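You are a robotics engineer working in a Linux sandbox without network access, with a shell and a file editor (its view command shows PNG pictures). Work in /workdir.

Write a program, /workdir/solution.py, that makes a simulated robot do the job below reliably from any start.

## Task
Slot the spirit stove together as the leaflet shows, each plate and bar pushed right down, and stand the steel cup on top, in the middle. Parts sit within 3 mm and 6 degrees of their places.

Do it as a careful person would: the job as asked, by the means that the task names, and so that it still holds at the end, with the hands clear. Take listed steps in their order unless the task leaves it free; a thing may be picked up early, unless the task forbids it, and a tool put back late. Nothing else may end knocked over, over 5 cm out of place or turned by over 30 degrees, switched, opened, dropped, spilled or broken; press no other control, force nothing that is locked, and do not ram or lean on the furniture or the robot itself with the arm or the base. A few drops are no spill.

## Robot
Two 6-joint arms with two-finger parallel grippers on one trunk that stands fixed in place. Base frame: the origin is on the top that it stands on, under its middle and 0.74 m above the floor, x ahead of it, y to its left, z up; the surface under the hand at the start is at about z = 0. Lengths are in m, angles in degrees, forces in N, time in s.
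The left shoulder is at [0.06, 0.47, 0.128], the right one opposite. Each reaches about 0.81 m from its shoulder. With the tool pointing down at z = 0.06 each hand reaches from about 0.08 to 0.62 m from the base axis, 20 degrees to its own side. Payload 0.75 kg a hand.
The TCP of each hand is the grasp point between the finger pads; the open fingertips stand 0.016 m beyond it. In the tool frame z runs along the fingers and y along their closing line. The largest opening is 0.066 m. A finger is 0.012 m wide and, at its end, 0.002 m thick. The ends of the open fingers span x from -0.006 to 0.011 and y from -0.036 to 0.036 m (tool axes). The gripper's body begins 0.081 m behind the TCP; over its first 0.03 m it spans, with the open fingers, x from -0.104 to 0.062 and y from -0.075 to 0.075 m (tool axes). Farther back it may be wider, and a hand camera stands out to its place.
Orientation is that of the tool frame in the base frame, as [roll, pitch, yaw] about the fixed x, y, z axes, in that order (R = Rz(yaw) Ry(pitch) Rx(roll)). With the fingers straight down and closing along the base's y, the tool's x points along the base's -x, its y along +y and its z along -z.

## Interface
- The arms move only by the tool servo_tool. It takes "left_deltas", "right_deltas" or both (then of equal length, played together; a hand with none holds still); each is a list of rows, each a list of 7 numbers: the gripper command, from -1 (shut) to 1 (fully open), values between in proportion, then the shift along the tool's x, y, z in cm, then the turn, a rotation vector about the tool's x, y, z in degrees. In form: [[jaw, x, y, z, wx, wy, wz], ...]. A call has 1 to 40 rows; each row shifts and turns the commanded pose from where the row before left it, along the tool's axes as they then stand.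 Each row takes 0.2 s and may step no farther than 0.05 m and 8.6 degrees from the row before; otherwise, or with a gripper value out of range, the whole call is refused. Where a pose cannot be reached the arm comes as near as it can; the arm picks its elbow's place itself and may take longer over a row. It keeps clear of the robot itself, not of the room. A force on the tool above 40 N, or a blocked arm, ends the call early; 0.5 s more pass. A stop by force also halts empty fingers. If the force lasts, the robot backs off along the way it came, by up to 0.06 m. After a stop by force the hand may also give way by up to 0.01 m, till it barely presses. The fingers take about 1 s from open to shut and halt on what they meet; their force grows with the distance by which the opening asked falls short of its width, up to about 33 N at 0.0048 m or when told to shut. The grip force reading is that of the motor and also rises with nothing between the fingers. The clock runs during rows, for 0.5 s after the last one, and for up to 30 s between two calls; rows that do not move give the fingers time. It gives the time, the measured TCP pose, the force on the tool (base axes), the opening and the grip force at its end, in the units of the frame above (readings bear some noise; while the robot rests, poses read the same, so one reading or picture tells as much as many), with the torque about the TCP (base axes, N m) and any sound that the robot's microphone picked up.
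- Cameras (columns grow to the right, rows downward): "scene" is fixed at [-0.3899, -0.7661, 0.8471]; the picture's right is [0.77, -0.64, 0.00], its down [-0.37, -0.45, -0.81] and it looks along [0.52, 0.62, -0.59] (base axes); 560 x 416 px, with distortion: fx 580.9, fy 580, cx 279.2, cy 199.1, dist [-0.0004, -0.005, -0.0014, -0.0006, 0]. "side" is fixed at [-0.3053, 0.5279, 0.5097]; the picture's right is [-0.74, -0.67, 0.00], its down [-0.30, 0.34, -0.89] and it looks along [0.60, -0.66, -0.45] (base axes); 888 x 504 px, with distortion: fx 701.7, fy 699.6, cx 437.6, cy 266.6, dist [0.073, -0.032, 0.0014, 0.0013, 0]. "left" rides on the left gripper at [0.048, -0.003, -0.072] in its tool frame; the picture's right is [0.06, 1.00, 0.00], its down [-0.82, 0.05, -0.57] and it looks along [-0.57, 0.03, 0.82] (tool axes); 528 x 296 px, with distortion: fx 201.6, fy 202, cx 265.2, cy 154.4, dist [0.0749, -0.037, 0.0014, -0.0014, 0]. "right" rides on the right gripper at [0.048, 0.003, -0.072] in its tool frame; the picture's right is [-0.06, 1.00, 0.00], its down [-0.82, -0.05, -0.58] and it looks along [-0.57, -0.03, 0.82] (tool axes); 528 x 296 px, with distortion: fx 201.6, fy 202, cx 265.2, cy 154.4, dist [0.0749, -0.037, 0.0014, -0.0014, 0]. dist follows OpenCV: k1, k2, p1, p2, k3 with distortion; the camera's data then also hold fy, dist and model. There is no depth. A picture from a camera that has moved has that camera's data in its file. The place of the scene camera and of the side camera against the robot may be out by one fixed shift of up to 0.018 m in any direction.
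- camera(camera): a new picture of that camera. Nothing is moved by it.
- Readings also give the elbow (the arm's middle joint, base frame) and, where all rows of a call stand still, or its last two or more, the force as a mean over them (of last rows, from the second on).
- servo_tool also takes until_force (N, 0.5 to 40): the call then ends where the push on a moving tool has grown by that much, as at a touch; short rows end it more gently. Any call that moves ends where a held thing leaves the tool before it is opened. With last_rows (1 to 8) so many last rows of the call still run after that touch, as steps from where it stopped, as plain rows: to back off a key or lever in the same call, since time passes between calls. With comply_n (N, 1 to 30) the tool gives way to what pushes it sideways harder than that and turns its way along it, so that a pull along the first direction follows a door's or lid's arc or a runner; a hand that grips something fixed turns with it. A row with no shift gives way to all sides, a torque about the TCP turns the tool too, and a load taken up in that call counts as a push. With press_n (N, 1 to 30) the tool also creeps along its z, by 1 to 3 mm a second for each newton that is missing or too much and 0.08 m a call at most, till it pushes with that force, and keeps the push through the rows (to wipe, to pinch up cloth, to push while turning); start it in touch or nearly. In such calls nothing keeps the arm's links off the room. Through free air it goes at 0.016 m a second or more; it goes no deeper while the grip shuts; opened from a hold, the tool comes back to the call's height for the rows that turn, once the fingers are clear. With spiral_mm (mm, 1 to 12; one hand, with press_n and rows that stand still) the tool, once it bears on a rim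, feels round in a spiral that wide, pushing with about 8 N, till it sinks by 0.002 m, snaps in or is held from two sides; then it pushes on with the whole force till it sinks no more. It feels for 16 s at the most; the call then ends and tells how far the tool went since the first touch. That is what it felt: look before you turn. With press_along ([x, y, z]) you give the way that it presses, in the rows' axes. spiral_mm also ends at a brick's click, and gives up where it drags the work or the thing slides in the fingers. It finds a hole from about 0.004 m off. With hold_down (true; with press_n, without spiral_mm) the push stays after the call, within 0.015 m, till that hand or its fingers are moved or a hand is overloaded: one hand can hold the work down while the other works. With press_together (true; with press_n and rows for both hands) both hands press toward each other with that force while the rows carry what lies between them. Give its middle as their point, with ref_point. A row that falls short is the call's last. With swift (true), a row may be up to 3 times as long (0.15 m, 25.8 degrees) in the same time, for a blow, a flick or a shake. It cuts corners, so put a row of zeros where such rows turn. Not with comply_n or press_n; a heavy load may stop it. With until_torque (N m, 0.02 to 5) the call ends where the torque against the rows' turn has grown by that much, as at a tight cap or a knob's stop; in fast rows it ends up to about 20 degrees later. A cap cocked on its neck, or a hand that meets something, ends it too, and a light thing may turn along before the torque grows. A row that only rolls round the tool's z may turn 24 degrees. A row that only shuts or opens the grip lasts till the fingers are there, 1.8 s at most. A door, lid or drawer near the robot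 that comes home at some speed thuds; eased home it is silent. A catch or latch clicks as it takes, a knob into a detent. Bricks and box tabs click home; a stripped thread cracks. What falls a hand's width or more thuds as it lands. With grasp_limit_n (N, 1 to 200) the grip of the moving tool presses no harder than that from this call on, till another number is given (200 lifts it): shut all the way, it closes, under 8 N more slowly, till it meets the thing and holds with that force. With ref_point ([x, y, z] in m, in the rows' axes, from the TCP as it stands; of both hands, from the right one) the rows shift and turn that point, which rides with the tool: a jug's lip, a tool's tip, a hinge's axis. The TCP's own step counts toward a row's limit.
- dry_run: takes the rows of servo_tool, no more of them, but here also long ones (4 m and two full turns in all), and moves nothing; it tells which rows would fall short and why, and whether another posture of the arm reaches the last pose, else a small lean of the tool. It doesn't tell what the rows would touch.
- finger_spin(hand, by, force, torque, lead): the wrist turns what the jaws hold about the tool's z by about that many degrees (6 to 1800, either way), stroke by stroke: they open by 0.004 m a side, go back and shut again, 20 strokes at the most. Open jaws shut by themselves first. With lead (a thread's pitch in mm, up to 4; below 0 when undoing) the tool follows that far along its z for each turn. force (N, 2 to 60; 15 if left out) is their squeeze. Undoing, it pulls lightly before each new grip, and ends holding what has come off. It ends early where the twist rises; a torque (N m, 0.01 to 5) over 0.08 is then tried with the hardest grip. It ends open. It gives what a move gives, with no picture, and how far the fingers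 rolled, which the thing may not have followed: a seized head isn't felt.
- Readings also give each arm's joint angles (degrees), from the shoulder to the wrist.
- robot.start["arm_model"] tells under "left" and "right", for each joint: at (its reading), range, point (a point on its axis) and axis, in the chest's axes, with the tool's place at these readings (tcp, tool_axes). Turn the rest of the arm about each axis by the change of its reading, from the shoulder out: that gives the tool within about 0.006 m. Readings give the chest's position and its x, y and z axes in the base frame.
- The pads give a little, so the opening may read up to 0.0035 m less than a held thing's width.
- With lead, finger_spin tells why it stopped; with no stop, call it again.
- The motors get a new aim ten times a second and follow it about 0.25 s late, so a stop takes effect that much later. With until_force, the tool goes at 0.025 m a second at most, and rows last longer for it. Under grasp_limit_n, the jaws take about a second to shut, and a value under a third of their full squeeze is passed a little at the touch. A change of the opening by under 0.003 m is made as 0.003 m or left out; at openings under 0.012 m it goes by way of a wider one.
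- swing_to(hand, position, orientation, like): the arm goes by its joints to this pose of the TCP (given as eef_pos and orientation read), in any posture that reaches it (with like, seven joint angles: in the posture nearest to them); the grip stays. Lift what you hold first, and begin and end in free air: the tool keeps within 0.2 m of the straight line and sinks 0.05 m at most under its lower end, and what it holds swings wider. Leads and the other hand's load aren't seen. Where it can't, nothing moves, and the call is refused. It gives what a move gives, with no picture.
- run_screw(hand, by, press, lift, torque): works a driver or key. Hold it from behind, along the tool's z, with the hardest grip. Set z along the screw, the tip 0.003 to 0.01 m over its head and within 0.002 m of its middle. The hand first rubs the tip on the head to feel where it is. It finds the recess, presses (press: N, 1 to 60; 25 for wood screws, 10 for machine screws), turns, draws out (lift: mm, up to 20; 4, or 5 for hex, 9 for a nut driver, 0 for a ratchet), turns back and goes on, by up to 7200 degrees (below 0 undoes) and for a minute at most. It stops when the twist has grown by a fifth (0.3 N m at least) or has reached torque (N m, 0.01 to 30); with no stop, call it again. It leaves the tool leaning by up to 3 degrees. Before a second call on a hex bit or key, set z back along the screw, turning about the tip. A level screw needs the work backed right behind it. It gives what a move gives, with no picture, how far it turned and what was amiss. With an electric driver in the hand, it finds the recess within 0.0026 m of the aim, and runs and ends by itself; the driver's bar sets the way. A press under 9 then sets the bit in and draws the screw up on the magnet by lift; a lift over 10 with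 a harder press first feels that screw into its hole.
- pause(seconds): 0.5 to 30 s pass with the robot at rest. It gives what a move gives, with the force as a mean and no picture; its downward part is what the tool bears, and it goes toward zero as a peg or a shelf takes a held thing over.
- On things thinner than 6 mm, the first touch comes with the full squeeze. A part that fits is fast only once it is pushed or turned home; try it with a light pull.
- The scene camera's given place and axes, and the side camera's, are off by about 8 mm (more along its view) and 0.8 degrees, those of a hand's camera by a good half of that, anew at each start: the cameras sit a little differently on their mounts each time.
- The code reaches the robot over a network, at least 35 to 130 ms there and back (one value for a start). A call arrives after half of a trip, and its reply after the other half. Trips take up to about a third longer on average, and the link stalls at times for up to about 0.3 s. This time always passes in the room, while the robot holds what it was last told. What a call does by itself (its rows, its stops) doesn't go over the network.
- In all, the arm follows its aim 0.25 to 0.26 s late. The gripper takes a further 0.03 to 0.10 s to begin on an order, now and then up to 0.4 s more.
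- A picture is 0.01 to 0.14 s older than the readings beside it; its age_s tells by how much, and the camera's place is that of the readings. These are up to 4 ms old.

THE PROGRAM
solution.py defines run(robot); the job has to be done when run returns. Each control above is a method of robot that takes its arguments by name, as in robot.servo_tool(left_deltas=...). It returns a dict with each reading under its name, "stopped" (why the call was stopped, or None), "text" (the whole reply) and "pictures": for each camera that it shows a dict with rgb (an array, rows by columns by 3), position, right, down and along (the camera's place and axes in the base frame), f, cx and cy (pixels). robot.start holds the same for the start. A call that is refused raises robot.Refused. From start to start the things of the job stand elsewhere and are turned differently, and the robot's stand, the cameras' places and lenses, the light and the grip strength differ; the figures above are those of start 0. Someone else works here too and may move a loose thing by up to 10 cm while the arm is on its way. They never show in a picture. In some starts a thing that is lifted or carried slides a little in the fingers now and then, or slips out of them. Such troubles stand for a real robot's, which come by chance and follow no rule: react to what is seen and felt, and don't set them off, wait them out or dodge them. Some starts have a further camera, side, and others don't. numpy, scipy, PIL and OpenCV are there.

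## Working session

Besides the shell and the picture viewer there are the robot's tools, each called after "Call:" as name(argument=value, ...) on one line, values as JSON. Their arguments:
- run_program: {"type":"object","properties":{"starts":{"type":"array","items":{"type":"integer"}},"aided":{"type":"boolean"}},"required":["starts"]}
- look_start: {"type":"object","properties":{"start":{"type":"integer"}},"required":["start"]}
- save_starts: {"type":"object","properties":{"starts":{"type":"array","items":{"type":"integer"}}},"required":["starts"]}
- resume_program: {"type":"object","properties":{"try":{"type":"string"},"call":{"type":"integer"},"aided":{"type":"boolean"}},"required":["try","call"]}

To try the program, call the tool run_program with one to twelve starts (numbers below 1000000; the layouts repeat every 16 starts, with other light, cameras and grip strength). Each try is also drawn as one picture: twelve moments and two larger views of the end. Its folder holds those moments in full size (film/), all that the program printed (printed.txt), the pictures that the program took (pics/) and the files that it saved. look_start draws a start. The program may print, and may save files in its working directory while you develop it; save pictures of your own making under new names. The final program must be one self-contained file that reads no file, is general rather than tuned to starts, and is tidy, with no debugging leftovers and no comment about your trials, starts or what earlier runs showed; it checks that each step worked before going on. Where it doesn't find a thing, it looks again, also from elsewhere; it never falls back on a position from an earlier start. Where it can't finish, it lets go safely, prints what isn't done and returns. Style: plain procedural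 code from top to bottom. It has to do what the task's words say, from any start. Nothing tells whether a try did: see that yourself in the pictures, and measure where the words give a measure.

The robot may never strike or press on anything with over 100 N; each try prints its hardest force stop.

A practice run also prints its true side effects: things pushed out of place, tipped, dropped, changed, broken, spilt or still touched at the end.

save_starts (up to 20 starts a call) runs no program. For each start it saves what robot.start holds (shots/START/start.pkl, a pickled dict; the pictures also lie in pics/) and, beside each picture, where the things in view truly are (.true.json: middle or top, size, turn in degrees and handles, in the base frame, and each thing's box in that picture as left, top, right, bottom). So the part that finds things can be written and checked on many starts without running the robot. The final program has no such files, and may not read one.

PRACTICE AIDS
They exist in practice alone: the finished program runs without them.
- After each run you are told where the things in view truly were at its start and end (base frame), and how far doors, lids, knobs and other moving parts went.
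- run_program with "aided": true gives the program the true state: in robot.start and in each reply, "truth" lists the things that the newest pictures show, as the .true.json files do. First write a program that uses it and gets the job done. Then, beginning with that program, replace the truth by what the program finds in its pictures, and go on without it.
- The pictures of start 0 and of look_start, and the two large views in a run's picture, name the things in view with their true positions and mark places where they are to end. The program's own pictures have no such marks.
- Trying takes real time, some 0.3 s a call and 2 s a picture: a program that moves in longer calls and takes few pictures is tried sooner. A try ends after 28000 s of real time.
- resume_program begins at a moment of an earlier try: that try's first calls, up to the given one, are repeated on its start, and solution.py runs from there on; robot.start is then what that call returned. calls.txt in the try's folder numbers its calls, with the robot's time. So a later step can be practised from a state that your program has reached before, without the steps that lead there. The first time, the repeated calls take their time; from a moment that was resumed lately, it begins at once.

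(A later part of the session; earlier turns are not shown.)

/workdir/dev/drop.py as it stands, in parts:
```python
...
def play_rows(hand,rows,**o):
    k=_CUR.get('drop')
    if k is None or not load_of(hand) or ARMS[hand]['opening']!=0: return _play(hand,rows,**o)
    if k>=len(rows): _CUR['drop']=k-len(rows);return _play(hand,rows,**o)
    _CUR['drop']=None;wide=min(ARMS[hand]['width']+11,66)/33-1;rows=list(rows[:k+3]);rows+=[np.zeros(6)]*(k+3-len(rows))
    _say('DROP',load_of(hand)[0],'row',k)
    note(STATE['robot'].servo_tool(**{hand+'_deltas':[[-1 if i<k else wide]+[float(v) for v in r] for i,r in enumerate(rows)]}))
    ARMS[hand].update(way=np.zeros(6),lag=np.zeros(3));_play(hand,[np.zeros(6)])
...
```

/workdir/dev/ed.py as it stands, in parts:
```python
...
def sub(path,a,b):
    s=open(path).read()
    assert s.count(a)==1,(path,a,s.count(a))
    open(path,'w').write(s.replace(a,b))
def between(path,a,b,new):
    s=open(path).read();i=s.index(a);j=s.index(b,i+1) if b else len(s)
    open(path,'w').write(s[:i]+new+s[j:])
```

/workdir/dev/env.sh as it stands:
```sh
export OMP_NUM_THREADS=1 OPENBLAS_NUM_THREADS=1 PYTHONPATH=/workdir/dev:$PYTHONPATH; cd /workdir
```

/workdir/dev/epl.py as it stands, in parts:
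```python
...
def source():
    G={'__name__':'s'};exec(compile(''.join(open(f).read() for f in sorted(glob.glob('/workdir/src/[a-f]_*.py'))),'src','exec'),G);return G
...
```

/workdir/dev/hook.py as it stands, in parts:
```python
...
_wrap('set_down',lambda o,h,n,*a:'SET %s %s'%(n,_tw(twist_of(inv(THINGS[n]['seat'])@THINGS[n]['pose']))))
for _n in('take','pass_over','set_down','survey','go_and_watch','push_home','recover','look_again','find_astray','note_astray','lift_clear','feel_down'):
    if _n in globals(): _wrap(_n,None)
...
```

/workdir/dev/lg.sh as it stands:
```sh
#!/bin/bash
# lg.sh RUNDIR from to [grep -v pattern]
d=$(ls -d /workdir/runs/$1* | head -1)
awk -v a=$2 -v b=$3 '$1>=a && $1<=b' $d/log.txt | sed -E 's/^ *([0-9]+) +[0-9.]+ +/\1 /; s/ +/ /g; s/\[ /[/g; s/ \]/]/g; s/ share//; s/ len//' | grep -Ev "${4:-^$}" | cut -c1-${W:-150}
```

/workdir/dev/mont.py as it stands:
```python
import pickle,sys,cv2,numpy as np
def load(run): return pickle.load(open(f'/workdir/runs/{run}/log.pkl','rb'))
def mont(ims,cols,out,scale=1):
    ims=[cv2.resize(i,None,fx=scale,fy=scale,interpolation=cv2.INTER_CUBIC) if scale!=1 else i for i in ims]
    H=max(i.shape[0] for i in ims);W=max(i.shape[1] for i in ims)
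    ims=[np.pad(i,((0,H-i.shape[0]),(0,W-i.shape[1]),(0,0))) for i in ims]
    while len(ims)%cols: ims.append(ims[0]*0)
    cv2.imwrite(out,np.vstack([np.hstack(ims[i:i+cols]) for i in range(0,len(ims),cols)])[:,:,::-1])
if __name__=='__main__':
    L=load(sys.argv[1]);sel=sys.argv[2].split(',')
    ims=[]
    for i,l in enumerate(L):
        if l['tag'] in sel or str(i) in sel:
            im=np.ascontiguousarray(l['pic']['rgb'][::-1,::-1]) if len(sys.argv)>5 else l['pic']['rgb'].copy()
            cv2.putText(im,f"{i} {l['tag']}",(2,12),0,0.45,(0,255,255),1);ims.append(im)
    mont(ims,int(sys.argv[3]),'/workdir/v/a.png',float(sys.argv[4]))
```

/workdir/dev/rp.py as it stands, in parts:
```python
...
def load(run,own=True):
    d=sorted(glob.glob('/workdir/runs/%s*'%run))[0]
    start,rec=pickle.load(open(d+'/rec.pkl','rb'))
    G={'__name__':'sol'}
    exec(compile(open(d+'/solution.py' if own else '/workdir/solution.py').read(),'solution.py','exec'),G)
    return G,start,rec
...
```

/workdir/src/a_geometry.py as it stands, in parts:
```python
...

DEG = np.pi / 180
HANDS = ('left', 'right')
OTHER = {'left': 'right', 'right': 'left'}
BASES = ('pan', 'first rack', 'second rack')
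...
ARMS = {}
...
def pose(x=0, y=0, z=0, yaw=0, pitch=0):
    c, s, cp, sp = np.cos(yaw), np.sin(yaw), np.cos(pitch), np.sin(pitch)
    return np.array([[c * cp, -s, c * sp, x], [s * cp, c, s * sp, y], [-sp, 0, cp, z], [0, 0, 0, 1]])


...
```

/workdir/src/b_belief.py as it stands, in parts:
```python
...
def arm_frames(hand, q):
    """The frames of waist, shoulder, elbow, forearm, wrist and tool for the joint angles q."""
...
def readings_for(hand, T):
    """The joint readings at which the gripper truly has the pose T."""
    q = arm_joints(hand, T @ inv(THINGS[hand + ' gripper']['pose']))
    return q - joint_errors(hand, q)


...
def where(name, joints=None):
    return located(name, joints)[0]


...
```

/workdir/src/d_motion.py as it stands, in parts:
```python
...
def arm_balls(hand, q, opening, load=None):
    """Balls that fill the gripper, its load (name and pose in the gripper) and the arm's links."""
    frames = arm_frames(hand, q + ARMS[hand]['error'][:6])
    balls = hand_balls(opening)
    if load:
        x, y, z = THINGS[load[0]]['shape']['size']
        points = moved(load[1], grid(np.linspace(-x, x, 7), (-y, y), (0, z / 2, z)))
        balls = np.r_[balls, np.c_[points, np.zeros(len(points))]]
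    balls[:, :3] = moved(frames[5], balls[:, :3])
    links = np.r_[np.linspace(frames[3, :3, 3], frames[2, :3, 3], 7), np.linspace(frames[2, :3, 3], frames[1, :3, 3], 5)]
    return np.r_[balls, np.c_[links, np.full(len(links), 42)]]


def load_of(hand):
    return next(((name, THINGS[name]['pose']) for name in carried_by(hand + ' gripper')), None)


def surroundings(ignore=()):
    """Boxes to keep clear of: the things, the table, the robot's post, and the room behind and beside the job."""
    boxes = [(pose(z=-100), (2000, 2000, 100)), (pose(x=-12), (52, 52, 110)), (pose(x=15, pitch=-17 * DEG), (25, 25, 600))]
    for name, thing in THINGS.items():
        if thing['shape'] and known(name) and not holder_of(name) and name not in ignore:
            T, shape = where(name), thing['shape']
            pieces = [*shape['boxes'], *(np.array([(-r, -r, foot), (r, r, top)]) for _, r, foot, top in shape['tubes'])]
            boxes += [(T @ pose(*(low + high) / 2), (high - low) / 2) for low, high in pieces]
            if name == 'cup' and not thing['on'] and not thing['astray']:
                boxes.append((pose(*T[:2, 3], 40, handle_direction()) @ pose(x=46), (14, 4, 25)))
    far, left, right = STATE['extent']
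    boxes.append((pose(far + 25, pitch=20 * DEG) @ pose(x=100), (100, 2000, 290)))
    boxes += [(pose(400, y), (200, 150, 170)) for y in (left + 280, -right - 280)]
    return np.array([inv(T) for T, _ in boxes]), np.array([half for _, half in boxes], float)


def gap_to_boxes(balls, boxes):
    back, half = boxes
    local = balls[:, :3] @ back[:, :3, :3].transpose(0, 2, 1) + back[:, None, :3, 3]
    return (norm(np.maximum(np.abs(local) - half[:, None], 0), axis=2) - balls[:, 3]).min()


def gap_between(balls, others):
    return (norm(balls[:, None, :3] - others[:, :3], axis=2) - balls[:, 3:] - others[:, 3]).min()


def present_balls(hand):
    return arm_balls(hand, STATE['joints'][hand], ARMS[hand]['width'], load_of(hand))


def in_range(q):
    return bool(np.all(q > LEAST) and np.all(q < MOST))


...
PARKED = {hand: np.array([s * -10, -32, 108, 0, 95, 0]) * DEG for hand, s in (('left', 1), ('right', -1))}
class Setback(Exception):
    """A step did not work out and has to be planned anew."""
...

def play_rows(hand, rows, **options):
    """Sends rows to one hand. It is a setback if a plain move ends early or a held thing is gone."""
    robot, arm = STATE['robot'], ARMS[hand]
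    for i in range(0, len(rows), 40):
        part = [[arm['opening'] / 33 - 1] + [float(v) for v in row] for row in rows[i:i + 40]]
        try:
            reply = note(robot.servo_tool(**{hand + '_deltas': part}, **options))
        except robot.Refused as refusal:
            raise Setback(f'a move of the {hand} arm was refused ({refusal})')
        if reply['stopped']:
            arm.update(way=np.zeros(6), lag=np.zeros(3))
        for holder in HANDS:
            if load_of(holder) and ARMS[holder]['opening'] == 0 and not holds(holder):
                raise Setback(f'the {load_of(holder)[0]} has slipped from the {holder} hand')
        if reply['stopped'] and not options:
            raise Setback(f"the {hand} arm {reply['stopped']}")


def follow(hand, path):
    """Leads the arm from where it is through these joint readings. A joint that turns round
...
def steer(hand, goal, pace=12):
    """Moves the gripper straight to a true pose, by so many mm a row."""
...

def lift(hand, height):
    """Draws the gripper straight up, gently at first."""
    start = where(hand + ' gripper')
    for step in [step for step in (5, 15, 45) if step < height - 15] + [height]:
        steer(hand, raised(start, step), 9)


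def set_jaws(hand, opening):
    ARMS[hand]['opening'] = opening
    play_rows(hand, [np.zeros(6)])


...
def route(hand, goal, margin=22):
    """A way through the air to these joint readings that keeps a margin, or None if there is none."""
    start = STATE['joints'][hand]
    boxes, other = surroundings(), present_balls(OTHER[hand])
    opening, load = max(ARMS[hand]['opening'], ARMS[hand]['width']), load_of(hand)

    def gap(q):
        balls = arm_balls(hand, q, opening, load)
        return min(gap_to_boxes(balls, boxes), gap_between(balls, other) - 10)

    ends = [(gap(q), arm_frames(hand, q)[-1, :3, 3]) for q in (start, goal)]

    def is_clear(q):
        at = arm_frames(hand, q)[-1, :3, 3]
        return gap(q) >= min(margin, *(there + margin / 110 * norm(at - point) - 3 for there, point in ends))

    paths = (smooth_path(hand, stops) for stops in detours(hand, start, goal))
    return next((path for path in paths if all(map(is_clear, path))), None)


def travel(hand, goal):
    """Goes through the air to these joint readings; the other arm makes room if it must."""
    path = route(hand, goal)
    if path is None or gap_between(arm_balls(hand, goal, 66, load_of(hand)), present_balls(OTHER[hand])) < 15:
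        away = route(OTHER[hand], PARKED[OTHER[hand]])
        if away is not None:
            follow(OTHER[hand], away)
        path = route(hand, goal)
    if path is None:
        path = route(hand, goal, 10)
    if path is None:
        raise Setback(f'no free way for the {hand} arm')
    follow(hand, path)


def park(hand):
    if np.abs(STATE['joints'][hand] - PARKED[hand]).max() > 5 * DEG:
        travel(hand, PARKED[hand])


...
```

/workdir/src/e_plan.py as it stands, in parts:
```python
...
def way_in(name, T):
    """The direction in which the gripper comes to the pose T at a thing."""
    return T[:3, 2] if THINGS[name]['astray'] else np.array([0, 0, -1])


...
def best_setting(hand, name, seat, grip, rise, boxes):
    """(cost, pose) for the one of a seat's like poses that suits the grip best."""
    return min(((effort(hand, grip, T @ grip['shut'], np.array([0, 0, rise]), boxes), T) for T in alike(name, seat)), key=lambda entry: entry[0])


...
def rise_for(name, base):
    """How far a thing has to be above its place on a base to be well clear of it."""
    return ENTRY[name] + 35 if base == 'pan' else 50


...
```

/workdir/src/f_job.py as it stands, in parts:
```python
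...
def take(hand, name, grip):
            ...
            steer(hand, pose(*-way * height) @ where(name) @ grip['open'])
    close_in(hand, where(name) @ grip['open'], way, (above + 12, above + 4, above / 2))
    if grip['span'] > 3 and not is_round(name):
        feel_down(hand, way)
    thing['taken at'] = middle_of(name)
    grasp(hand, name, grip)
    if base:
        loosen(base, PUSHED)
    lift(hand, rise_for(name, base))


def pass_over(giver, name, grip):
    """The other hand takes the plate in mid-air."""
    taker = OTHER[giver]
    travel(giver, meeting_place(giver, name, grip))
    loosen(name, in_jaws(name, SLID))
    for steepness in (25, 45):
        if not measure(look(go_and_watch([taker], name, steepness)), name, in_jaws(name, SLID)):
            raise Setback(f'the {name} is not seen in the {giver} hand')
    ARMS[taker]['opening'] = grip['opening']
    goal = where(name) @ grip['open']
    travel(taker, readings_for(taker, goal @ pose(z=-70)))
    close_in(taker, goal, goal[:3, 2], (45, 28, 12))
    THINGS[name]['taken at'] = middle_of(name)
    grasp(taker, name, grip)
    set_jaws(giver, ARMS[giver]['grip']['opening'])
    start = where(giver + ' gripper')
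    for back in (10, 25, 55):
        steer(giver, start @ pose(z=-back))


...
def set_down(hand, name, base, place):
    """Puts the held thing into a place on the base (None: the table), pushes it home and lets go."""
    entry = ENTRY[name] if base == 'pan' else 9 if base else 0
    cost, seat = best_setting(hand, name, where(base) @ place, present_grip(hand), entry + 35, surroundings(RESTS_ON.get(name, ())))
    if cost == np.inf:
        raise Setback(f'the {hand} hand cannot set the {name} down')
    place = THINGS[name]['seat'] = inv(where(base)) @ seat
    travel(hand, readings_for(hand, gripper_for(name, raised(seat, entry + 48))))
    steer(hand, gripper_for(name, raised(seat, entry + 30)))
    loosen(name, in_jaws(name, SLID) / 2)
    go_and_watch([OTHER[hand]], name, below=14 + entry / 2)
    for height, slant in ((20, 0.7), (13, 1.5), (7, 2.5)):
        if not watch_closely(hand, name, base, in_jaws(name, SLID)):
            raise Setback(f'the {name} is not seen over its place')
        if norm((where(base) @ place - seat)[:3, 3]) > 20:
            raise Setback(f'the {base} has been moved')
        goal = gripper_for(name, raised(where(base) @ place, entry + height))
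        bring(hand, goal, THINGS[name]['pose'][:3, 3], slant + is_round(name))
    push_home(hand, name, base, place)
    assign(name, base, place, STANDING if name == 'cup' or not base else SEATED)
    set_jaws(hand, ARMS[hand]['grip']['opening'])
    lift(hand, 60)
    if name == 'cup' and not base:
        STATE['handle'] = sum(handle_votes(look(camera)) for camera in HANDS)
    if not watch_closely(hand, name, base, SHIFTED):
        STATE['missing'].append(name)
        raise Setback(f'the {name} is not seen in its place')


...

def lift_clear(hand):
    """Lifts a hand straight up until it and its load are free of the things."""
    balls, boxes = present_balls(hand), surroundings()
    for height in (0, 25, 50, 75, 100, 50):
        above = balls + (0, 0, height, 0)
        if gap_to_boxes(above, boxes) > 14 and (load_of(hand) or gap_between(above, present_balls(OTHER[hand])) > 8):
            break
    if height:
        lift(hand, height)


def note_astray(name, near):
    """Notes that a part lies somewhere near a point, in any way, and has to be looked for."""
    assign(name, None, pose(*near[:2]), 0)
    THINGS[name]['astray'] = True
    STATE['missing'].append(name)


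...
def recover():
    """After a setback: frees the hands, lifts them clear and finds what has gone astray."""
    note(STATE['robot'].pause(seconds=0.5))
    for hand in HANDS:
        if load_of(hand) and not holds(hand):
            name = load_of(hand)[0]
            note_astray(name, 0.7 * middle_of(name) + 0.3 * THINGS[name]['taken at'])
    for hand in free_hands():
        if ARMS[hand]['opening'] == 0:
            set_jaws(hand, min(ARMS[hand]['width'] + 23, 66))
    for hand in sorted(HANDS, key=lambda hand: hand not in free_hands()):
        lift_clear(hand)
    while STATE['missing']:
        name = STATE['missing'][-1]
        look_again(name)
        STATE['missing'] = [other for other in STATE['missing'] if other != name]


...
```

```bash
. /workdir/dev/env.sh; W=170 dev/lg.sh 025_start109 1095 1104 'TRUE|fit'; N=1300 python3 dev/t23.py 025_start109 1101,1102 | grep -v "torque\|chest\|gripper_f\|width"; cat > dev/t25.py <<'E'
import sys;sys.path.insert(0,'/workdir/dev')
from rp import *
np.set_printoptions(precision=1,suppress=True,linewidth=200)
for run,n in (('025_start109',612),('025_start109',706),('025_start109',1102),('025_start111',337),('025_start111',342),('025_start112',300),('025_start112',303)):
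    G,start,rec=load(run)
    class R: pass
    r=R();r.start=start;G['set_up'](r);G['note'](rec[n-1][2])
    B={h:G['arm_balls'](h,G['STATE']['joints'][h],G['ARMS'][h]['width']) for h in G['HANDS']}
    a,b=B['left'],B['right'];d=np.linalg.norm(a[:,None,:3]-b[:,:3],axis=2)-a[:,3:]-b[:,3]
    i,j=np.unravel_index(d.argmin(),d.shape);h=list(rec[n-1][1])[0].split('_')[0]
    bx=G['surroundings']();post=(bx[0][1:3],bx[1][1:3]);g=[G['gap_to_boxes'](B[h][k:k+1],post) for k in range(len(a))];k=int(np.argmin(g))
    print(run,n,h,'arms gap %.0f'%d.min(),i,a[i],j,b[j],'| post gap %.0f'%min(g),k,B[h][k])
E
python3 dev/t25.py
```

```text
1095 travel right q [92.9 40.4 55.7 -29. 50.7 40.8] at [112.4 176.5 138.7] err [1. -0.8 2.6]
1097 detect cup False 
1097 SETBACK the cup is not where it was
1097 > recover
1098 > lift_clear left
1098 > lift_clear right
1098 > look_again cup
1098 > go_and_watch cup 70 320
1101 detect cup True [49.8 64.6 0.]
1101 plan cup cost 2.5 left [0. -31.2 51.9] z[0.5 0. -0.9] span 4 skew 0
1101 > take left cup
1102 STOPPED stopped in row 7 (left hand): the force on the tool passed its limit at 63 N (the readings are from after the stop) (hand on the other arm); the commanded po
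1102 SETBACK the left arm stopped in row 7 (left hand): the force on the tool passed its limit at 63 N (the readings are from after the stop) (hand on the other arm); the
1102 > recover
1103 > lift_clear left
1104 steer left z 228.3 err [1.3 -0.2 1.1] rot [-0.1 -0.2 0.3] Fz -9.6 w 66.0
1101 camera {'camera': 'left'}
taken
1102 servo_tool {'left_deltas': 10}
time: 1470.5
left_eef_pos: [0.1463, 0.1606, 0.2075]
left_orientation: [175.7, 9.6, 47.2]
left_force: [16.1, 34.3, 11.3]
left_joint angles: [70.4, -12.5, 0.0, 108.2, 6.6, 76.1, -63.2]
left_elbow: [0.0579, 0.4762, 0.434]
left hand out of reach, approached as far as the arm can: row 7 (row 7: the arm would meet the other arm; short by 0.033 m and 4.0 degrees)
right_eef_pos: [0.0618, 0.1682, 0.1039]
right_orientation: [176.5, 36.0, -125.1]
right_force: [-14.2, -14.1, 0.3]
right_joint angles: [95.9, 41.2, 0.0, 58.3, -25.3, 52.5, 50.4]
right_elbow: [0.035, -0.229, 0.3149]
left joints allow a turn about the tool's z of: [110.0, -230.0]
stops so far: 1, the hardest at 63 N
stopped in row 7 (left hand): the force on the tool passed its limit at 63 N (the readings are from after the stop) (hand on the other arm); the commanded pose is now the measured one
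025_start109 612 left arms gap 199 41 [-51.9 315.6 367.1  42. ] 13 [ 64.   77.  384.9  25. ] | post gap 249 41 [-51.9 315.6 367.1  42. ]
025_start109 706 left arms gap 442 41 [-18.5 315.6 380.1  42. ] 25 [288.7 -89.7 391.7  25. ] | post gap 254 41 [-18.5 315.6 380.1  42. ]
025_start109 1102 left arms gap 3 3 [113.2 199.9 245.2  22. ] 11 [ 85.7 160.1 233.6  25. ] | post gap 144 10 [ 58.1 154.3 317.5  25. ]
025_start111 337 right arms gap -19 29 [139.6  86.4 248.9  32. ] 0 [124.7  96.6 249.4   5. ] | post gap 25 26 [-13.7  59.3 334.1  32. ]
025_start111 342 right arms gap -15 29 [139.7  86.2 248.1  32. ] 0 [125.2  97.5 259.4   5. ] | post gap 27 26 [-13.4  58.9 343.2  32. ]
025_start112 300 right arms gap 637 14 [283.1 380.1 396.7  25. ] 26 [ 183.2 -279.7  206.    32. ] | post gap 219 13 [  98.2 -279.2  178.    25. ]
025_start112 303 right arms gap 644 14 [283.  380.1 396.8  25. ] 26 [ 183.8 -280.3  185.    32. ] | post gap 215 13 [  98.7 -279.9  157.2   25. ]
```

```bash
. /workdir/dev/env.sh; N=900 python3 dev/t23.py 025_start109 612,706 | grep "left_eef\|left_ori\|left_joint\|left_force"; N=1200 python3 dev/t23.py 025_start112 300,303 | grep "right_eef\|right_ori\|right_joint\|right_force\|right_elbow";  W=170 dev/lg.sh 025_start112 288 312 'TRUE|fit'; W=170 dev/lg.sh 025_start109 606 615 'TRUE|fit'
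```

```text
left_eef_pos: [0.1389, 0.4767, 0.1634]
left_orientation: [-177.7, 24.3, 106.2]
left_force: [7.2, 5.9, 3.3]
left_joint angles: [-54.0, -49.9, 0.0, 144.0, 17.9, 102.5, -127.0]
left_eef_pos: [0.1246, 0.5004, 0.1487]
left_orientation: [-177.9, 23.4, 101.7]
left_force: [3.9, 5.4, 6.9]
left_joint angles: [-62.9, -45.8, 0.0, 145.0, 12.9, 100.4, -141.6]
right_eef_pos: [0.1509, -0.3548, 0.071]
right_orientation: [176.7, 1.5, -85.8]
right_force: [-0.2, 1.2, 7.2]
right_joint angles: [47.2, -32.8, 0.0, 151.1, 3.7, 63.2, -48.9]
right_elbow: [-0.017, -0.5529, 0.4121]
right_eef_pos: [0.1514, -0.3554, 0.0501]
right_orientation: [176.6, 1.5, -85.7]
right_force: [0.4, 1.7, 7.3]
right_joint angles: [46.8, -29.7, 0.0, 153.9, 4.0, 57.3, -49.7]
right_elbow: [-0.0059, -0.5409, 0.418]
290 search 2 0.57 second side plate on None mid [217.2 -344.2 7.1] tilt 96 yaw 9
290 > go_and_watch second side plate 60 230
293 search 3 0.63 second side plate on None mid [217.3 -344.2 6.8] tilt 97 yaw 8
293 > go_and_watch second side plate 45 190
296 search 4 0.72 second side plate on None mid [217. -343.4 7.7] tilt 98 yaw -172
296 FOUND second side plate on None mid [216.6 -343.5 7.7] tilt 100 yaw -173
296 plan second side plate cost 12.2 right [-58.5 -1.5 50.] z[0. -1. 0.2] span 13 skew 0 > left [0. 0. 57.8] z[-0.2 0. -1.] span 3 skew 0
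296 > take right second side plate
297 travel right q [47.5 -36.2 147.6 3.7 69.7 -48.4] at [158.9 -357.4 92.9] err [0.1 0.4 -2.]
300 steer right z 53.6 err [0.2 -0.1 16.4] rot [-0.3 -0.1 0.2] Fz 7.2 w 17.2
303 nudge right [-0.4 -0.1 -26.3] got [-0.2 -0.2 -20.8] rot [0.1 0.2 0.5] z 49.1 Fz 7.3 w 17.2
304 nudge right [-0.2 0. -13.5] got [-0.2 -0.3 -0.3] rot [-0. 0. 0.] z 48.8 Fz 7.1 w 17.2
305 nudge right [-0.1 0.1 -23.] got [-0.1 -0.1 -0.1] rot [-0.1 -0. -0.] z 48.7 Fz 6.5 w 17.2
306 nudge right [-0. 0.2 -28.8] got [-0.2 -0.1 -0.1] rot [0. -0. 0.] z 48.6 Fz 6.3 w 17.2
307 nudge right [0.1 0.3 -28.7] got [-0.1 -0. -0.2] rot [-0. 0.1 0.] z 48.4 Fz 5.1 w 17.2
308 nudge right [0.2 0.3 -28.5] got [-0.1 -0.1 -0.1] rot [0. 0. 0.] z 48.3 Fz 5.6 w 17.2
309 nudge right [0.2 0.3 -28.4] got [-0.1 -0.1 -0.1] rot [0. 0. 0.] z 48.2 Fz 5.8 w 17.2
309 SETBACK the right fingers did not get to their place
309 > recover
310 > lift_clear left
310 > lift_clear right
311 steer right z 53.1 err [0.1 0.9 1.1] rot [0.4 -0.5 -0.1] Fz -10.3 w 17.2
312 steer right z 63.1 err [-0.1 -0.6 0.1] rot [0.2 -0.1 -0.3] Fz -9.3 w 17.2
608 search 2 0.17 cup on None mid [218.5 370.4 46.4] tilt 131 yaw 84
608 > go_and_watch cup 60 230
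611 search 3 0.16 cup on None mid [147.7 408.9 55.3] tilt 51 yaw 66
611 > go_and_watch cup 45 190
614 search 4 0.06 cup on None mid [247.7 259.9 43.4] tilt 63 yaw -56
614 > go_and_watch cup 65 190
```

View /workdir/start0/pics/000_scene.png

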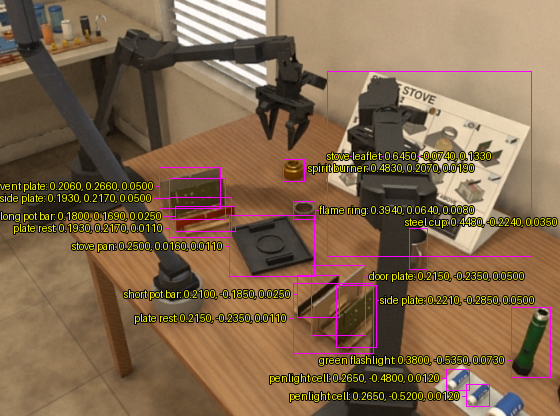

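```bash
. /workdir/dev/env.sh; cat > dev/t26.py <<'E'
import sys;sys.path.insert(0,'/workdir/dev')
from rp import *
np.set_printoptions(precision=1,suppress=True,linewidth=200)
def gap(G,h,q,w):
    B=G['arm_balls'](h,q,w)[:-5]
    sh=G['ARMS'][h]['shoulder']
    d=np.hypot(np.hypot(B[:,0]-sh[0],B[:,1]-sh[1]),np.maximum(B[:,2]-sh[2],0))-B[:,3]
    return d.min(),d.argmin(),B[d.argmin()]
for run,n in (('025_start109',612),('025_start109',706),('025_start112',300),('025_start112',303)):
    G,start,rec=load(run)
    class R: pass
    r=R();r.start=start;G['set_up'](r);G['note'](rec[n-1][2]);h=list(rec[n-1][1])[0].split('_')[0]
    print(run,n,h,gap(G,h,G['STATE']['joints'][h],G['ARMS'][h]['width']),G['ARMS'][h]['shoulder'])
for d in sorted(glob.glob('/workdir/runs/02[24]_*')):
    G,start,rec=load(d.split('/')[-1]);r=R();r.start=start;G['set_up'](r);m=[]
    for i,(n,k,o) in enumerate(rec):
        if n=='servo_tool':
            G['note'](o);h=list(k)[0].split('_')[0];q=G['STATE']['joints'][h];m.append((round(gap(G,h,q,G['ARMS'][h]['width'])[0]),i+1,round(q[2]/G['DEG'])))
    print(d[-10:],min(m),max(x[2] for x in m))
E
python3 dev/t26.py
```

```text
025_start109 612 left (np.float64(46.42643127803018), np.int64(1), array([102.5, 469.6, 163.5,   9. ])) [ 60.  470.  127.9]
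025_start109 706 left (np.float64(34.428991550720994), np.int64(1), array([ 87.7, 496.1, 148.8,   9. ])) [ 60.  470.  127.9]
025_start112 300 right (np.float64(70.89033577648756), np.int64(25), array([ 107.1, -400.9,  174.8,   25. ])) [  60.  -469.9  127.8]
025_start112 303 right (np.float64(62.479477311155605), np.int64(25), array([ 107.9, -401.5,  154. ,   25. ])) [  60.  -469.9  127.8]
22_start16 (167, 218, 133) 133
22_start17 (100, 301, 145) 146
22_start18 (178, 61, 139) 140
22_start19 (100, 43, 151) 151
22_start26 (126, 46, 138) 147
22_start27 (224, 228, 131) 131
22_start30 (104, 46, 145) 145
22_start31 (111, 43, 150) 150
24_start20 (82, 272, 148) 149
24_start21 (148, 214, 136) 136
24_start22 (98, 192, 149) 149
24_start23 (201, 566, 136) 136
24_start24 (194, 280, 130) 136
24_start25 (113, 283, 143) 143
24_start28 (147, 46, 141) 141
24_start29 (109, 46, 146) 146
```

```bash
. /workdir/dev/env.sh; grep -H "SETBACK.*slipped" runs/01[5-9]*/log.txt runs/02[0124]*/log.txt | cut -c1-120; python3 dev/drops.py 025 | cut -c1-170 | grep -v "not where it was\|does not reach\|cannot find\|LOST cup" | head -120
```

```text
runs/021_start14/log.txt:464  587.4 SETBACK the short bar has slipped from the right hand
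runs/022_start19/log.txt: 63  120.5 SETBACK the burner has slipped from the left hand
runs/022_start26/log.txt:112  174.2 SETBACK the flame ring has slipped from the left hand
runs/024_start21/log.txt: 62  117.9 SETBACK the burner has slipped from the left hand
runs/024_start21/log.txt:202  280.8 SETBACK the first side plate has slipped from the left hand
runs/024_start22/log.txt:180  250.0 SETBACK the first side plate has slipped from the left hand
runs/024_start23/log.txt: 79  137.6 SETBACK the burner has slipped from the left hand
== 025_start108
129 FOUND flame ring [415 154 7] tilt 0 yaw 0 .88 .89 .85 | true [ 418 153 8] yaw -690 tilt 0 [0 16]
       0  [0. 0. 5.] z[0. 0. -1.] 51 0
266 FOUND second side plate [292 -96 49] tilt 13 yaw -158 .06 .25 .22 | true [ 293 -99 50] yaw 220 tilt 11 [12 87]
       21  [-58 -1 50.] z[0. -1. 0.] 13 0 >  [0. 0. 57] z[-0.2 0. -1.] 3 0
518 FOUND long bar on pan [217 140 94] tilt 1 yaw 171 .59 .58 .57 | true [ 220 140 95] yaw -80 tilt 0 [82 108]
       0  [19. 0. 13] z[0. 0. -1.] 3 0
610 FOUND short bar [265 -12. 1] tilt 90 yaw -160 .77 .80 .90 | true [ 268 -13 2] yaw 200 tilt 90 [0 3]
       inf
    610 SETBACK no arm reaches the short bar and its place
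== 025_start109
78 FOUND burner on pan [233 264. 40] tilt 0 yaw 114 .95 .92 .94 | true [ 230 264 41] yaw 930 tilt 0 [22 60]
       0  [0. 0. 16.] z[0. 0. -1.] 56 0
270 FOUND second side plate [238 -22 50.] tilt 0 yaw -144 .07 .21 .29 | true [ 238 -23 50] yaw 360 tilt 0 [12 88]
       0  [0. 0. 57.] z[0. 0. -1.] 3 0
       2  [0. 31 50.] z[0. 0. -1.] 4 0
    1102 SETBACK the left arm stopped in row 7 (left hand): the force on the tool passed its limit 
== 025_start110
129 FOUND flame ring [358 71. 7] tilt 0 yaw 0 .00 .95 .91 | true [ 356 81 8] yaw 1210 tilt 0 [0 16]
       0  [0. 0. 5.] z[0. 0. -1.] 51 0
158 FOUND flame ring on pan [280. 81. 21] tilt 19 yaw 70 .66 .68 .66 | true [ 277 89 22] yaw 1080 tilt 19 [3 42]
       0  [0. 0. 5.] z[0. 0. -1.] 51 0
244 FOUND first side plate [177 295 49] tilt 0 yaw 174 .50 .41 .45 | true [ 172 302 65] yaw -50 tilt 0 [27 103]
       0  [0. 0. 57.] z[0. 0. -1.] 3 0
330 FOUND second side plate [162 -200 49] tilt 3 yaw 166 .60 .55 .62 | true [ 164 -195 50] yaw -120 tilt 3 [12 88]
       0  [0. 0. 57] z[0.2 0. -1.] 3 0
    391 SETBACK the second side plate does not go down
618 FOUND long bar [182 259 20] tilt 115 yaw -6 .77 .81 .81 | true [ 178 268 19] yaw -50 tilt 116 [12 26]
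       11  [61. 0. 13.] z[-0 0. 0] 3 -36 >  [-19. 0. 15] z[-0.5 0. -0.8] 3 0
791 FOUND cup [359 -66 34] tilt 0 yaw -0 .59 .56 .53 | true [ 372 -51 35] yaw 310 tilt 0 [0 70]
       1  [0. -31 51.] z[0.3 0. -1.] 4 0
== 025_start111
76 FOUND burner [445 376. 18] tilt 0 yaw 0 .15 .17 .14 | true [ 440 379 19] yaw 970 tilt 0 [0 38]
       0  [0. 0. 16.] z[0. 0. -1.] 56 0
105 FOUND burner [443 375 18] tilt 0 yaw 0 .09 .99 .02 | true [ 439 379 19] yaw 1000 tilt 0 [0 38]
       0  [0. 0. 16.] z[0. 0. -1.] 56 0
185 FOUND flame ring [415 205 7] tilt 0 yaw 0 .91 .90 .86 | true [ 411 209 8] yaw 460 tilt 0 [0 16]
       0  [0. 0. 5.] z[0. 0. -1.] 51 0
269 FOUND first side plate [309. 305 13] tilt 107 yaw 14 .69 .74 .79 | true [ 305 309 13] yaw 140 tilt 107 [0 25]
       15  [58 -1 50.] z[-0. -1. -0] 13 0 >  [-35. 0. 59] z[0 -0. -0] 3 0 >  [35. 0. 57] z[-0.2 0. -1.] 3 0
    280 SETBACK the left fingers met something
== 025_start112
184 FOUND first side plate [198. 144 26.] tilt 131 yaw -14 .66 .75 .74 | true [ 198 149 26] yaw -150 tilt 131 [0 52]
       12  [58 -1 50.] z[0. -1. 0] 13 0 >  [0. 0. 57] z[0.2 0. -1.] 3 0
296 FOUND second side plate [216 -343 7] tilt 100 yaw -173 .57 .63 .72 | true [ 214 -340 8] yaw 70 tilt 99 [0 16]
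       12  [-58 -1 50.] z[0. -1. 0] 13 0 >  [0. 0. 57] z[-0.2 0. -1.] 3 0
    309 SETBACK the right fingers did not get to their place
435 FOUND vent plate [196 206. 24] tilt 89 yaw 164 .68 .74 .70 | true [ 198 210 23] yaw -160 tilt 90 [21 24]
       9  [64. 0. 63.] z[-1. 0. 0.] 3 -36 >  [0. 0. 58] z[-0.4 0. -0.9] 3 0
625 FOUND long bar [173 172 25] tilt 1 yaw -15 .39 .50 .51 | true [ 175 175 25] yaw -160 tilt 0 [12 38]
       0  [19. 0. 13] z[0. 0. -1.] 3 0
718 LOST short bar [212. -190 13.] tilt 0 yaw 0 .25 .40 0.04 .21 0.06 | true [ 211 -188 25] yaw 60 tilt 0 [12 38]
    718 SETBACK the short bar is lost
737 LOST short bar [212. -190 13.] tilt 0 yaw 0 .31 .36 .18 .16 0.05 | true [ 211 -188 25] yaw 60 tilt 0 [12 38]
756 LOST short bar [212. -190 13.] tilt 0 yaw 0 .26 .17 .28 .30 0.03 | true [ 211 -188 25] yaw 60 tilt 0 [12 38]
775 LOST short bar [212. -190 13.] tilt 0 yaw 0 .52 .30 .29 .34 0.08 | true [ 211 -188 25] yaw 60 tilt 0 [12 38]
794 LOST short bar [212. -190 13.] tilt 0 yaw 0 .29 .17 .22 .12 0.05 | true [ 211 -188 25] yaw 60 tilt 0 [12 38]
813 LOST short bar [212. -190 13.] tilt 0 yaw 0 .41 .09 .18 .19 0.02 | true [ 211 -188 25] yaw 60 tilt 0 [12 38]
832 LOST short bar [212. -190 13.] tilt 0 yaw 0 .20 .27 .04 0.08 0.03 | true [ 211 -188 25] yaw 60 tilt 0 [12 38]
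851 LOST short bar [212. -190 13.] tilt 0 yaw 0 .20 .30 .04 .11 .16 | true [ 211 -188 25] yaw 60 tilt 0 [12 38]
870 LOST short bar [212. -190 13.] tilt 0 yaw 0 .30 .26 0.09 .20 .29 | true [ 211 -188 25] yaw 60 tilt 0 [12 38]
889 LOST short bar [212. -190 13.] tilt 0 yaw 0 .23 .09 .24 .18 .15 | true [ 211 -188 25] yaw 60 tilt 0 [12 38]
908 LOST short bar [212. -190 13.] tilt 0 yaw 0 .21 .35 .05 .10 .18 | true [ 211 -188 25] yaw 60 tilt 0 [12 38]
927 LOST short bar [212. -190 13.] tilt 0 yaw 0 .32 .14 .20 .03 0.01 | true [ 211 -188 25] yaw 60 tilt 0 [12 38]
946 LOST short bar [212. -190 13.] tilt 0 yaw 0 .32 .24 .12 0.08 .00 | true [ 211 -188 25] yaw 60 tilt 0 [12 38]
== 025_start113
78 FOUND burner on pan [326 151. 30] tilt 13 yaw 167 .96 .88 .92 | true [ 322 149 31] yaw -1190 tilt 13 [5 57]
       0  [0. 0. 16.] z[0. 0. -1.] 56 0
217 FOUND first side plate [295 285 20] tilt 120 yaw 27 .64 .71 .76 | true [ 292 283 21] yaw 270 tilt 120 [0 41]
       16  [-58 -1 50.] z[0. -1. 0] 13 0 >  [35. 0. 59] z[-0 0. -0] 3 0 >  [-35. 0. 57] z[0.2 -0. -1.] 3 0
345 FOUND second side plate [253 -204. 1] tilt 90 yaw -14 .44 .58 .66 | true [ 249 -207 2] yaw -140 tilt 90 [0 3]
       15  [58 -1 62.] z[-0. -1. -0] 13 0 >  [0. 0. 57] z[0.2 0. -1.] 3 0
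373 FOUND second side plate [256 -204 1] tilt 90 yaw -16 .70 .77 .80 | true [ 251 -207 2] yaw -160 tilt 90 [0 3]
       15  [58 -1 62.] z[-0. -1. -0] 13 0 >  [0. 0. 57] z[0.2 0. -1.] 3 0
401 FOUND second side plate [258 -206 1] tilt 90 yaw 162 .73 .76 .75 | true [ 253 -209 2] yaw -180 tilt 90 [0 3]
       16  [-58 -1 50.] z[0. -1. 0.] 13 0 >  [20. -0. 57] z[-0.2 0. -1.] 3 0
648 FOUND long bar [256 335 13] tilt 94 yaw -152 .75 .78 .72 | true [ 253 332 14] yaw 270 tilt 90 [12 15]
       inf
    648 SETBACK no arm reaches the long bar and its place
```

```bash
. /workdir/dev/env.sh; cat dev/mkeps.py dev/epl.py dev/plans.py dev/srch.py dev/srch2.sh dev/ed.py; ls dev/eps | wc -l
```

```text
# replays runs and saves each search episode (belief, shots, truth)
import sys,copy;sys.path.insert(0,'/workdir/dev')
from rp import *
KEY={'burner':'spirit burner','flame ring':'flame ring','cup':'steel cup','first side plate':'side plate','second side plate':'side plate','long bar':'long pot bar','short bar':'short pot bar'}
for run in sys.argv[1:]:
    G,start,rec=load(run);eps={};s0=G['search']
    def truth(i,name,near):
        seen=[]
        for _,_,o in rec[:i][::-1]:
            ts=o.get('truth') or []
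            ts=ts['things'] if isinstance(ts,dict) else ts
            for t in ts:
                if t['name']==KEY.get(name,name):
                    c=np.array(t['centre'])*1000
                    others=[G['middle_of'](n) for n in G['THINGS'] if n!=name and KEY.get(n)=='side plate']
                    if 'side' in name and any(np.linalg.norm(c-m)<15 for m in others): continue
                    return t
    def search(shots,name,near):
        k=shots[0]['call'];st={a:b for a,b in G['STATE'].items() if a!='robot'}
        arms={h:{a:b for a,b in G['ARMS'][h].items() if a!='lens'} for h in G['HANDS']}
        eps[k]=dict(name=name,near=near,ARMS=copy.deepcopy(arms),THINGS=copy.deepcopy(G['THINGS']),STATE=copy.deepcopy(st),
                    shots=[{a:b for a,b in s.items() if a not in('image','free')} for s in shots],truth=truth(len(G['_REC']),name,near))
        return s0(shots,name,near)
    G['search']=search
    last=max([int(l.split()[0]) for l in open(glob.glob('/workdir/runs/%s*'%run)[0]+'/log.txt') if ' search ' in l]+[0])
    if last: play(G,start,rec,last+1)
    for k,e in eps.items():
        pickle.dump(e,open('/workdir/dev/eps/%s_%03d.pkl'%(run.replace('_start','_'),k),'wb'));print(run,k,e['name'],len(e['shots']),e['truth'] and (e['truth']['centre'],e['truth']['tilt']),flush=True)
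# loads a saved search episode into the CURRENT source
import sys,pickle,glob,copy,numpy as np,cv2,time
sys.path.insert(0,'/workdir/dev')
def source():
    G={'__name__':'s'};exec(compile(''.join(open(f).read() for f in sorted(glob.glob('/workdir/src/[a-f]_*.py'))),'src','exec'),G);return G
def episode(G,path):
    e=pickle.load(open(path,'rb'));shapes=G['make_shapes']()
    for k in('ARMS','THINGS','STATE'): G[k].clear();G[k].update(copy.deepcopy(e[k]))
    for n in shapes: G['THINGS'][n]['shape']=shapes[n]
    for s in e['shots']:
        s['image']=cv2.GaussianBlur(s['rgb'].astype(np.float32),(0,0),0.5);s['free']=G['free_view'](s)
    return e
def draw(G,shot,name,scale=1):
    im=cv2.resize(shot['rgb'],None,fx=scale,fy=scale,interpolation=cv2.INTER_CUBIC)
    sol=G['solids_in'](shot);p=G['edge_samples'](shot,*sol[name],sol.values(),2)[1]
    for x,y in (p+.5)*scale: cv2.circle(im,(int(x),int(y)),0,(255,0,255),-1)
    return im
def save(rows,path='/workdir/v/a.png'):
    w=max(sum(i.shape[1] for i in r) for r in rows)
    rows=[np.concatenate(r,1) for r in rows]
    cv2.imwrite(path,np.concatenate([np.pad(r,((0,0),(0,w-r.shape[1]),(0,0))) for r in rows])[...,::-1])
# plans the recovery for saved episodes
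from epl import *
import re
G=source();np.set_printoptions(precision=1,suppress=True);globals().update({k:v for k,v in G.items() if not k.startswith('__')})
def g_(h,g): return '%s %s z%s s%d k%d'%(h[0],moved(g['shut'],PINCH).round().astype(int),g['shut'][:3,2],g['span'],g['skew'])
for f in sorted(sum([glob.glob('/workdir/dev/eps/*%s*.pkl'%a) for a in sys.argv[1:] or ['']],[])):
    if f.endswith(('100_090.pkl','100_109.pkl','104_120.pkl','103_094.pkl')): continue
    e=episode(G,f);name=e['name']
    for t in THINGS.values(): t['astray']=t.get('fallen',False)
    STATE['extent'][0]=max([445]+[where(x)[0,3] for x in LOOSE if x!=name]);STATE['setbacks']=0
    search(e['shots'][:4],name,e['near'])
    for s in e['shots'][3::-1]: measure(s,name,SHIFTED/4)
    place={'long bar':pose(z=68,yaw=90*DEG)}.get(name,THINGS[name]['seat'])
    t0=time.time();c,chain=plan(name,where('pan')@place);out=''
    for (h,g),(h2,g2) in zip(chain,chain[1:]):
        if is_round(name): break
        assign(name,h+' gripper',inv(g['shut']),0)
        try: q=meeting_place(h,name,g2);out+=' meet %.1f'%strain(q)
        except Setback: out+=' NOMEET'
    print(f[-11:-4],name[:10],e['truth']['tilt'],'%.1f'%c,re.sub(' +',' ',' > '.join(g_(*x) for x in chain)),out,'%.0fs'%(time.time()-t0),flush=True)
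# scores the search on saved episodes
from epl import *
G=source();np.set_printoptions(precision=1,suppress=True)
args=[a for a in sys.argv[1:] if '=' not in a]
for a in sys.argv[1:]:
    if '=' in a: G[a.split('=')[0]]=eval(a.split('=')[1])
ok=0;n=0;rows=[]
for f in sorted(sum([glob.glob('/workdir/dev/eps/*%s*.pkl'%a) for a in args or ['']],[])):
    e=episode(G,f);name=e['name'];t=e['truth'];line=''
    if f.endswith(('100_090.pkl','100_109.pkl')): continue
    G['STATE']['extent'][0]=max([445]+[G['where'](x)[0,3] for x in G['LOOSE'] if x!=name])
    c=np.array(t['centre'])*1000
    if name=='cup': c[:2]-=14*np.array([np.cos(np.radians(t['yaw'])),np.sin(np.radians(t['yaw']))])
    for k in G.get('KS',(2,4)):
        t0=time.time();s=G['search'](e['shots'][:k],name,e['near']);T=G['where'](name)
        tilt=np.degrees(np.arccos(T[2,2]));d=np.linalg.norm(G['middle_of'](name)-c);dt=tilt-t['tilt']
        if name=='flame ring': dt=90-abs(90-tilt)-(90-abs(90-t['tilt']))
        dy=0 if G['is_round'](name) else (np.degrees(G['yaw_of'](T))-t['yaw']+90)%180-90
        good=d<13 and abs(dt)<10 and abs(dy)<8;ok+=good;n+=1
        line+=' | %.2f d%3.0f t%4.0f y%3.0f %s'%(s,d,dt,dy,'  ' if good else 'XX')
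    print(f[-15:-4],name[:12].ljust(12),'%3d'%t['tilt'],line,'%.0fs'%(time.time()-t0),flush=True)
    rows.append([draw(G,s,name) for s in e['shots'][:3]]+[((G['unexplained'](e['shots'][1],name)*.5+.5).clip(0,1)*255).astype(np.uint8)])
print(ok,'of',n)
if len(rows)<6: save(rows)
#!/bin/bash
. /workdir/dev/env.sh; python3 dev/srch.py 023_10[0-3] 024_21 "$@" > /tmp/s1.txt 2>&1 & python3 dev/srch.py 023_10[4-7] 024_2[23] "$@" > /tmp/s2.txt 2>&1; wait; cat /tmp/s1.txt /tmp/s2.txt
A='/workdir/src/a_geometry.py';B='/workdir/src/b_belief.py';C='/workdir/src/c_vision.py';D='/workdir/src/d_motion.py';E='/workdir/src/e_plan.py';F='/workdir/src/f_job.py';H='/workdir/dev/hook.py'
def sub(path,a,b):
    s=open(path).read()
    assert s.count(a)==1,(path,a,s.count(a))
    open(path,'w').write(s.replace(a,b))
def between(path,a,b,new):
    s=open(path).read();i=s.index(a);j=s.index(b,i+1) if b else len(s)
    open(path,'w').write(s[:i]+new+s[j:])
29
```

```bash
. /workdir/dev/env.sh; rm -rf dev/src_025; cp -r src dev/src_025
sed -i 's/    if last: play(G,start,rec,last+1)/    if last: play(G,start,rec,min(last+1,{"025_start109":630,"025_start112":760}.get(run,9999)))/' dev/mkeps.py
(python3 dev/mkeps.py 025_start108 025_start109 025_start110 > /tmp/m1.txt 2>&1 &) ; (python3 dev/mkeps.py 025_start112 025_start113 025_start111 > /tmp/m2.txt 2>&1 &)
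cat > /tmp/p.py <<'E'
from ed import *
sub(D,"""    links = np.r_[np.linspace(frames[3, :3, 3], frames[2, :3, 3], 7), np.linspace(frames[2, :3, 3], frames[1, :3, 3], 5)]
""","""    shoulder, elbow, wrist = frames[1:4, :3, 3]
    links = np.r_[np.linspace(wrist, elbow, 7), [0.7 * elbow + 0.3 * shoulder]]
""")
sub(D,"""the robot's post, and the room behind and beside the job.\"\"\"
    boxes = [(pose(z=-100), (2000, 2000, 100)), (pose(x=-12), (52, 52, 110)), (pose(x=15, pitch=-17 * DEG), (25, 25, 600))]
""","""the robot's post and bases, and the room behind and beside the job.\"\"\"
    boxes = [(pose(z=-100), (2000, 2000, 100)), (pose(x=-12), (52, 52, 110)), (pose(x=15, pitch=-17 * DEG), (25, 25, 600))]
    boxes += [(pose(*arm['shoulder'][:2]), (55, 55, 175)) for arm in ARMS.values()]
""")
sub(D,"""    \"\"\"Sends rows to one hand. It is a setback if a plain move ends early or a held thing is gone.\"\"\"
""","""    \"\"\"Sends rows to one hand. It is a setback if the move ends early or a held thing is gone.\"\"\"
""")
sub(D,"def play_rows(hand, rows, **options):","def play_rows(hand, rows):")
sub(D,"robot.servo_tool(**{hand + '_deltas': part}, **options)","robot.servo_tool(**{hand + '_deltas': part})")
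sub(D,"""        if reply['stopped']:
            arm.update""","""        trouble = reply['stopped'] or ('out of reach' in reply['text'] and 'fell short')
        if trouble:
            arm.update""")
sub(D,"""        if reply['stopped'] and not options:
            raise Setback(f"the {hand} arm {reply['stopped']}")
""","""        if trouble:
            raise Setback(f'the {hand} arm {trouble}')
""")
sub(D,"""    ends = [(gap(q), arm_frames(hand, q)[-1, :3, 3]) for q in (start, goal)]

""","""    if gap_between(arm_balls(hand, goal, opening, load), other) < 3:
        return None
    ends = [(gap(q), arm_frames(hand, q)[-1, :3, 3]) for q in (start, goal)]

""")
between(D,"def travel(","def park(",'''def travel(hand, goal):
    """Goes through the air to these joint readings; the other arm makes room if it is free and in the way."""
    other, path = OTHER[hand], route(hand, goal)
    if not load_of(other) and (path is None or gap_between(arm_balls(hand, goal, 66, load_of(hand)), present_balls(other)) < 60):
        away = route(other, PARKED[other])
        if away is not None:
            follow(other, away)
        path = route(hand, goal)
    if path is None:
        path = route(hand, goal, 10)
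    if path is None:
        raise Setback(f'no free way for the {hand} arm')
    follow(hand, path)


''')
between(D,"def lift(","def set_jaws(",'''def draw_off(hand, length, way=UP):
    """Draws the gripper straight along a direction, gently at first."""
    start = where(hand + ' gripper')
    for step in [step for step in (5, 15, 45) if step < length - 15] + [length]:
        steer(hand, pose(*way * step) @ start, 9)


''')
sub(A,"DEG = np.pi / 180\n","DEG = np.pi / 180\nUP = np.array([0, 0, 1])\n")
sub(E,"else np.array([0, 0, -1])","else -UP")
sub(E,"np.array([0, 0, rise]), boxes)","rise * UP, boxes)")
sub(F,"    lift(hand, rise_for(name, base))","    draw_off(hand, rise_for(name, base))")
sub(F,"    lift(hand, 60)","    draw_off(hand, 60)")
sub(F,"""    start = where(giver + ' gripper')
    for back in (10, 25, 55):
        steer(giver, start @ pose(z=-back))
""","""    draw_off(giver, 55, -where(giver + ' gripper')[:3, 2])
""")
between(F,"def lift_clear(","def note_astray(",'''def draw_clear(hand):
    """Draws a hand up, or else back, until it and its load are free of the things and of the other hand."""
    balls, boxes, start = present_balls(hand), surroundings(), where(hand + ' gripper')
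    ways = [UP] if load_of(hand) else [UP, -start[:3, 2]]
    for length, way in [(length, way) for length in (0, 25, 50, 75, 100) for way in ways]:
        there = balls + np.r_[way * length, 0]
        if gap_to_boxes(there, boxes) > 14 and (load_of(hand) or gap_between(there, present_balls(OTHER[hand])) > 8):
            break
    else:
        length, way = 50, UP
    if length and in_range(readings_for(hand, pose(*way * length) @ start)):
        draw_off(hand, length, way)


''')
sub(F,"        lift_clear(hand)","        draw_clear(hand)")
sub(F,"frees the hands, lifts them clear","frees the hands, draws them clear")
sub(H,"'lift_clear'","'draw_clear'")
E
python3 /tmp/p.py; grep -n "lift(\|options" src/*.py | head
```

```text
src/e_plan.py:143:    taker, held, boxes, options = OTHER[giver], THINGS[name]['pose'], surroundings(), []
src/e_plan.py:155:                        options.append((extra + sum(map(strain, postures)) + norm(postures[0] - STATE['joints'][giver]) / 5, *postures[:2]))
src/e_plan.py:156:    for _, give, take in sorted(options, key=lambda option: option[0]):
```

```bash
. /workdir/dev/env.sh; N=1200 python3 dev/t23.py 022_start26 484 | grep "left_eef\|left_joint"; W=170 dev/lg.sh 022_start26 480 487 'TRUE|fit'; cat > dev/t27.py <<'E'
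import sys;sys.path.insert(0,'/workdir/dev')
from rp import *
from epl import source
G=source()
class R: pass
for d in sorted(glob.glob('/workdir/runs/02[24]_*')):
    start,rec=pickle.load(open(d+'/rec.pkl','rb'));r=R();r.start=start;G['set_up'](r);m=[]
    for i,(n,k,o) in enumerate(rec):
        if n=='servo_tool':
            G['note'](o);h=list(k)[0].split('_')[0];q=G['STATE']['joints'][h];m.append((round(q[2]/G['DEG'],1),i+1))
    print(d[-10:],min(m),end='; ')
E
python3 dev/t27.py; sleep 200; cat /tmp/m1.txt /tmp/m2.txt
```

```text
left_eef_pos: [0.265, -0.0481, 0.1202]
left_joint angles: [62.0, 60.5, 0.0, 13.3, 19.7, 112.5, 93.5]
483 SET long bar [0.4 -0.4 0.1 0.5 0.1 -0.5]
483 plan short bar cost 3.6 left left [-19. 0. 15.]/-22
483 > take short bar
484 travel left q [-61.9 62.6 11.2 -19. 108.6 -91.9] at [267. -52.1 124.6] err [-9.6 14.2 12.5]
487 steer left z 73.0 err [0.3 3.8 -6.8] rot [1.1 0.4 0.] Fz 1.1 w 26.0
22_start16 (np.float64(28.3), 148); 22_start17 (np.float64(41.6), 364); 22_start18 (np.float64(40.6), 569); 22_start19 (np.float64(11.2), 211); 22_start26 (np.float64(11.2), 484); 22_start27 (np.float64(42.1), 618); 22_start30 (np.float64(44.8), 351); 22_start31 (np.float64(24.4), 491); 24_start20 (np.float64(45.5), 351); 24_start21 (np.float64(45.1), 640); 24_start22 (np.float64(52.6), 27); 24_start23 (np.float64(42.0), 656); 24_start24 (np.float64(47.4), 424); 24_start25 (np.float64(49.0), 365); 24_start28 (np.float64(36.3), 356); 24_start29 (np.float64(46.2), 36); 025_start108 120 flame ring 4 ([0.418, 0.153, 0.008], 0)
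025_start108 257 second side plate 4 ([0.293, -0.099, 0.05], 11)
025_start108 509 long bar 4 ([0.22, 0.14, 0.095], 0)
025_start108 601 short bar 4 ([0.268, -0.013, 0.002], 90)
```

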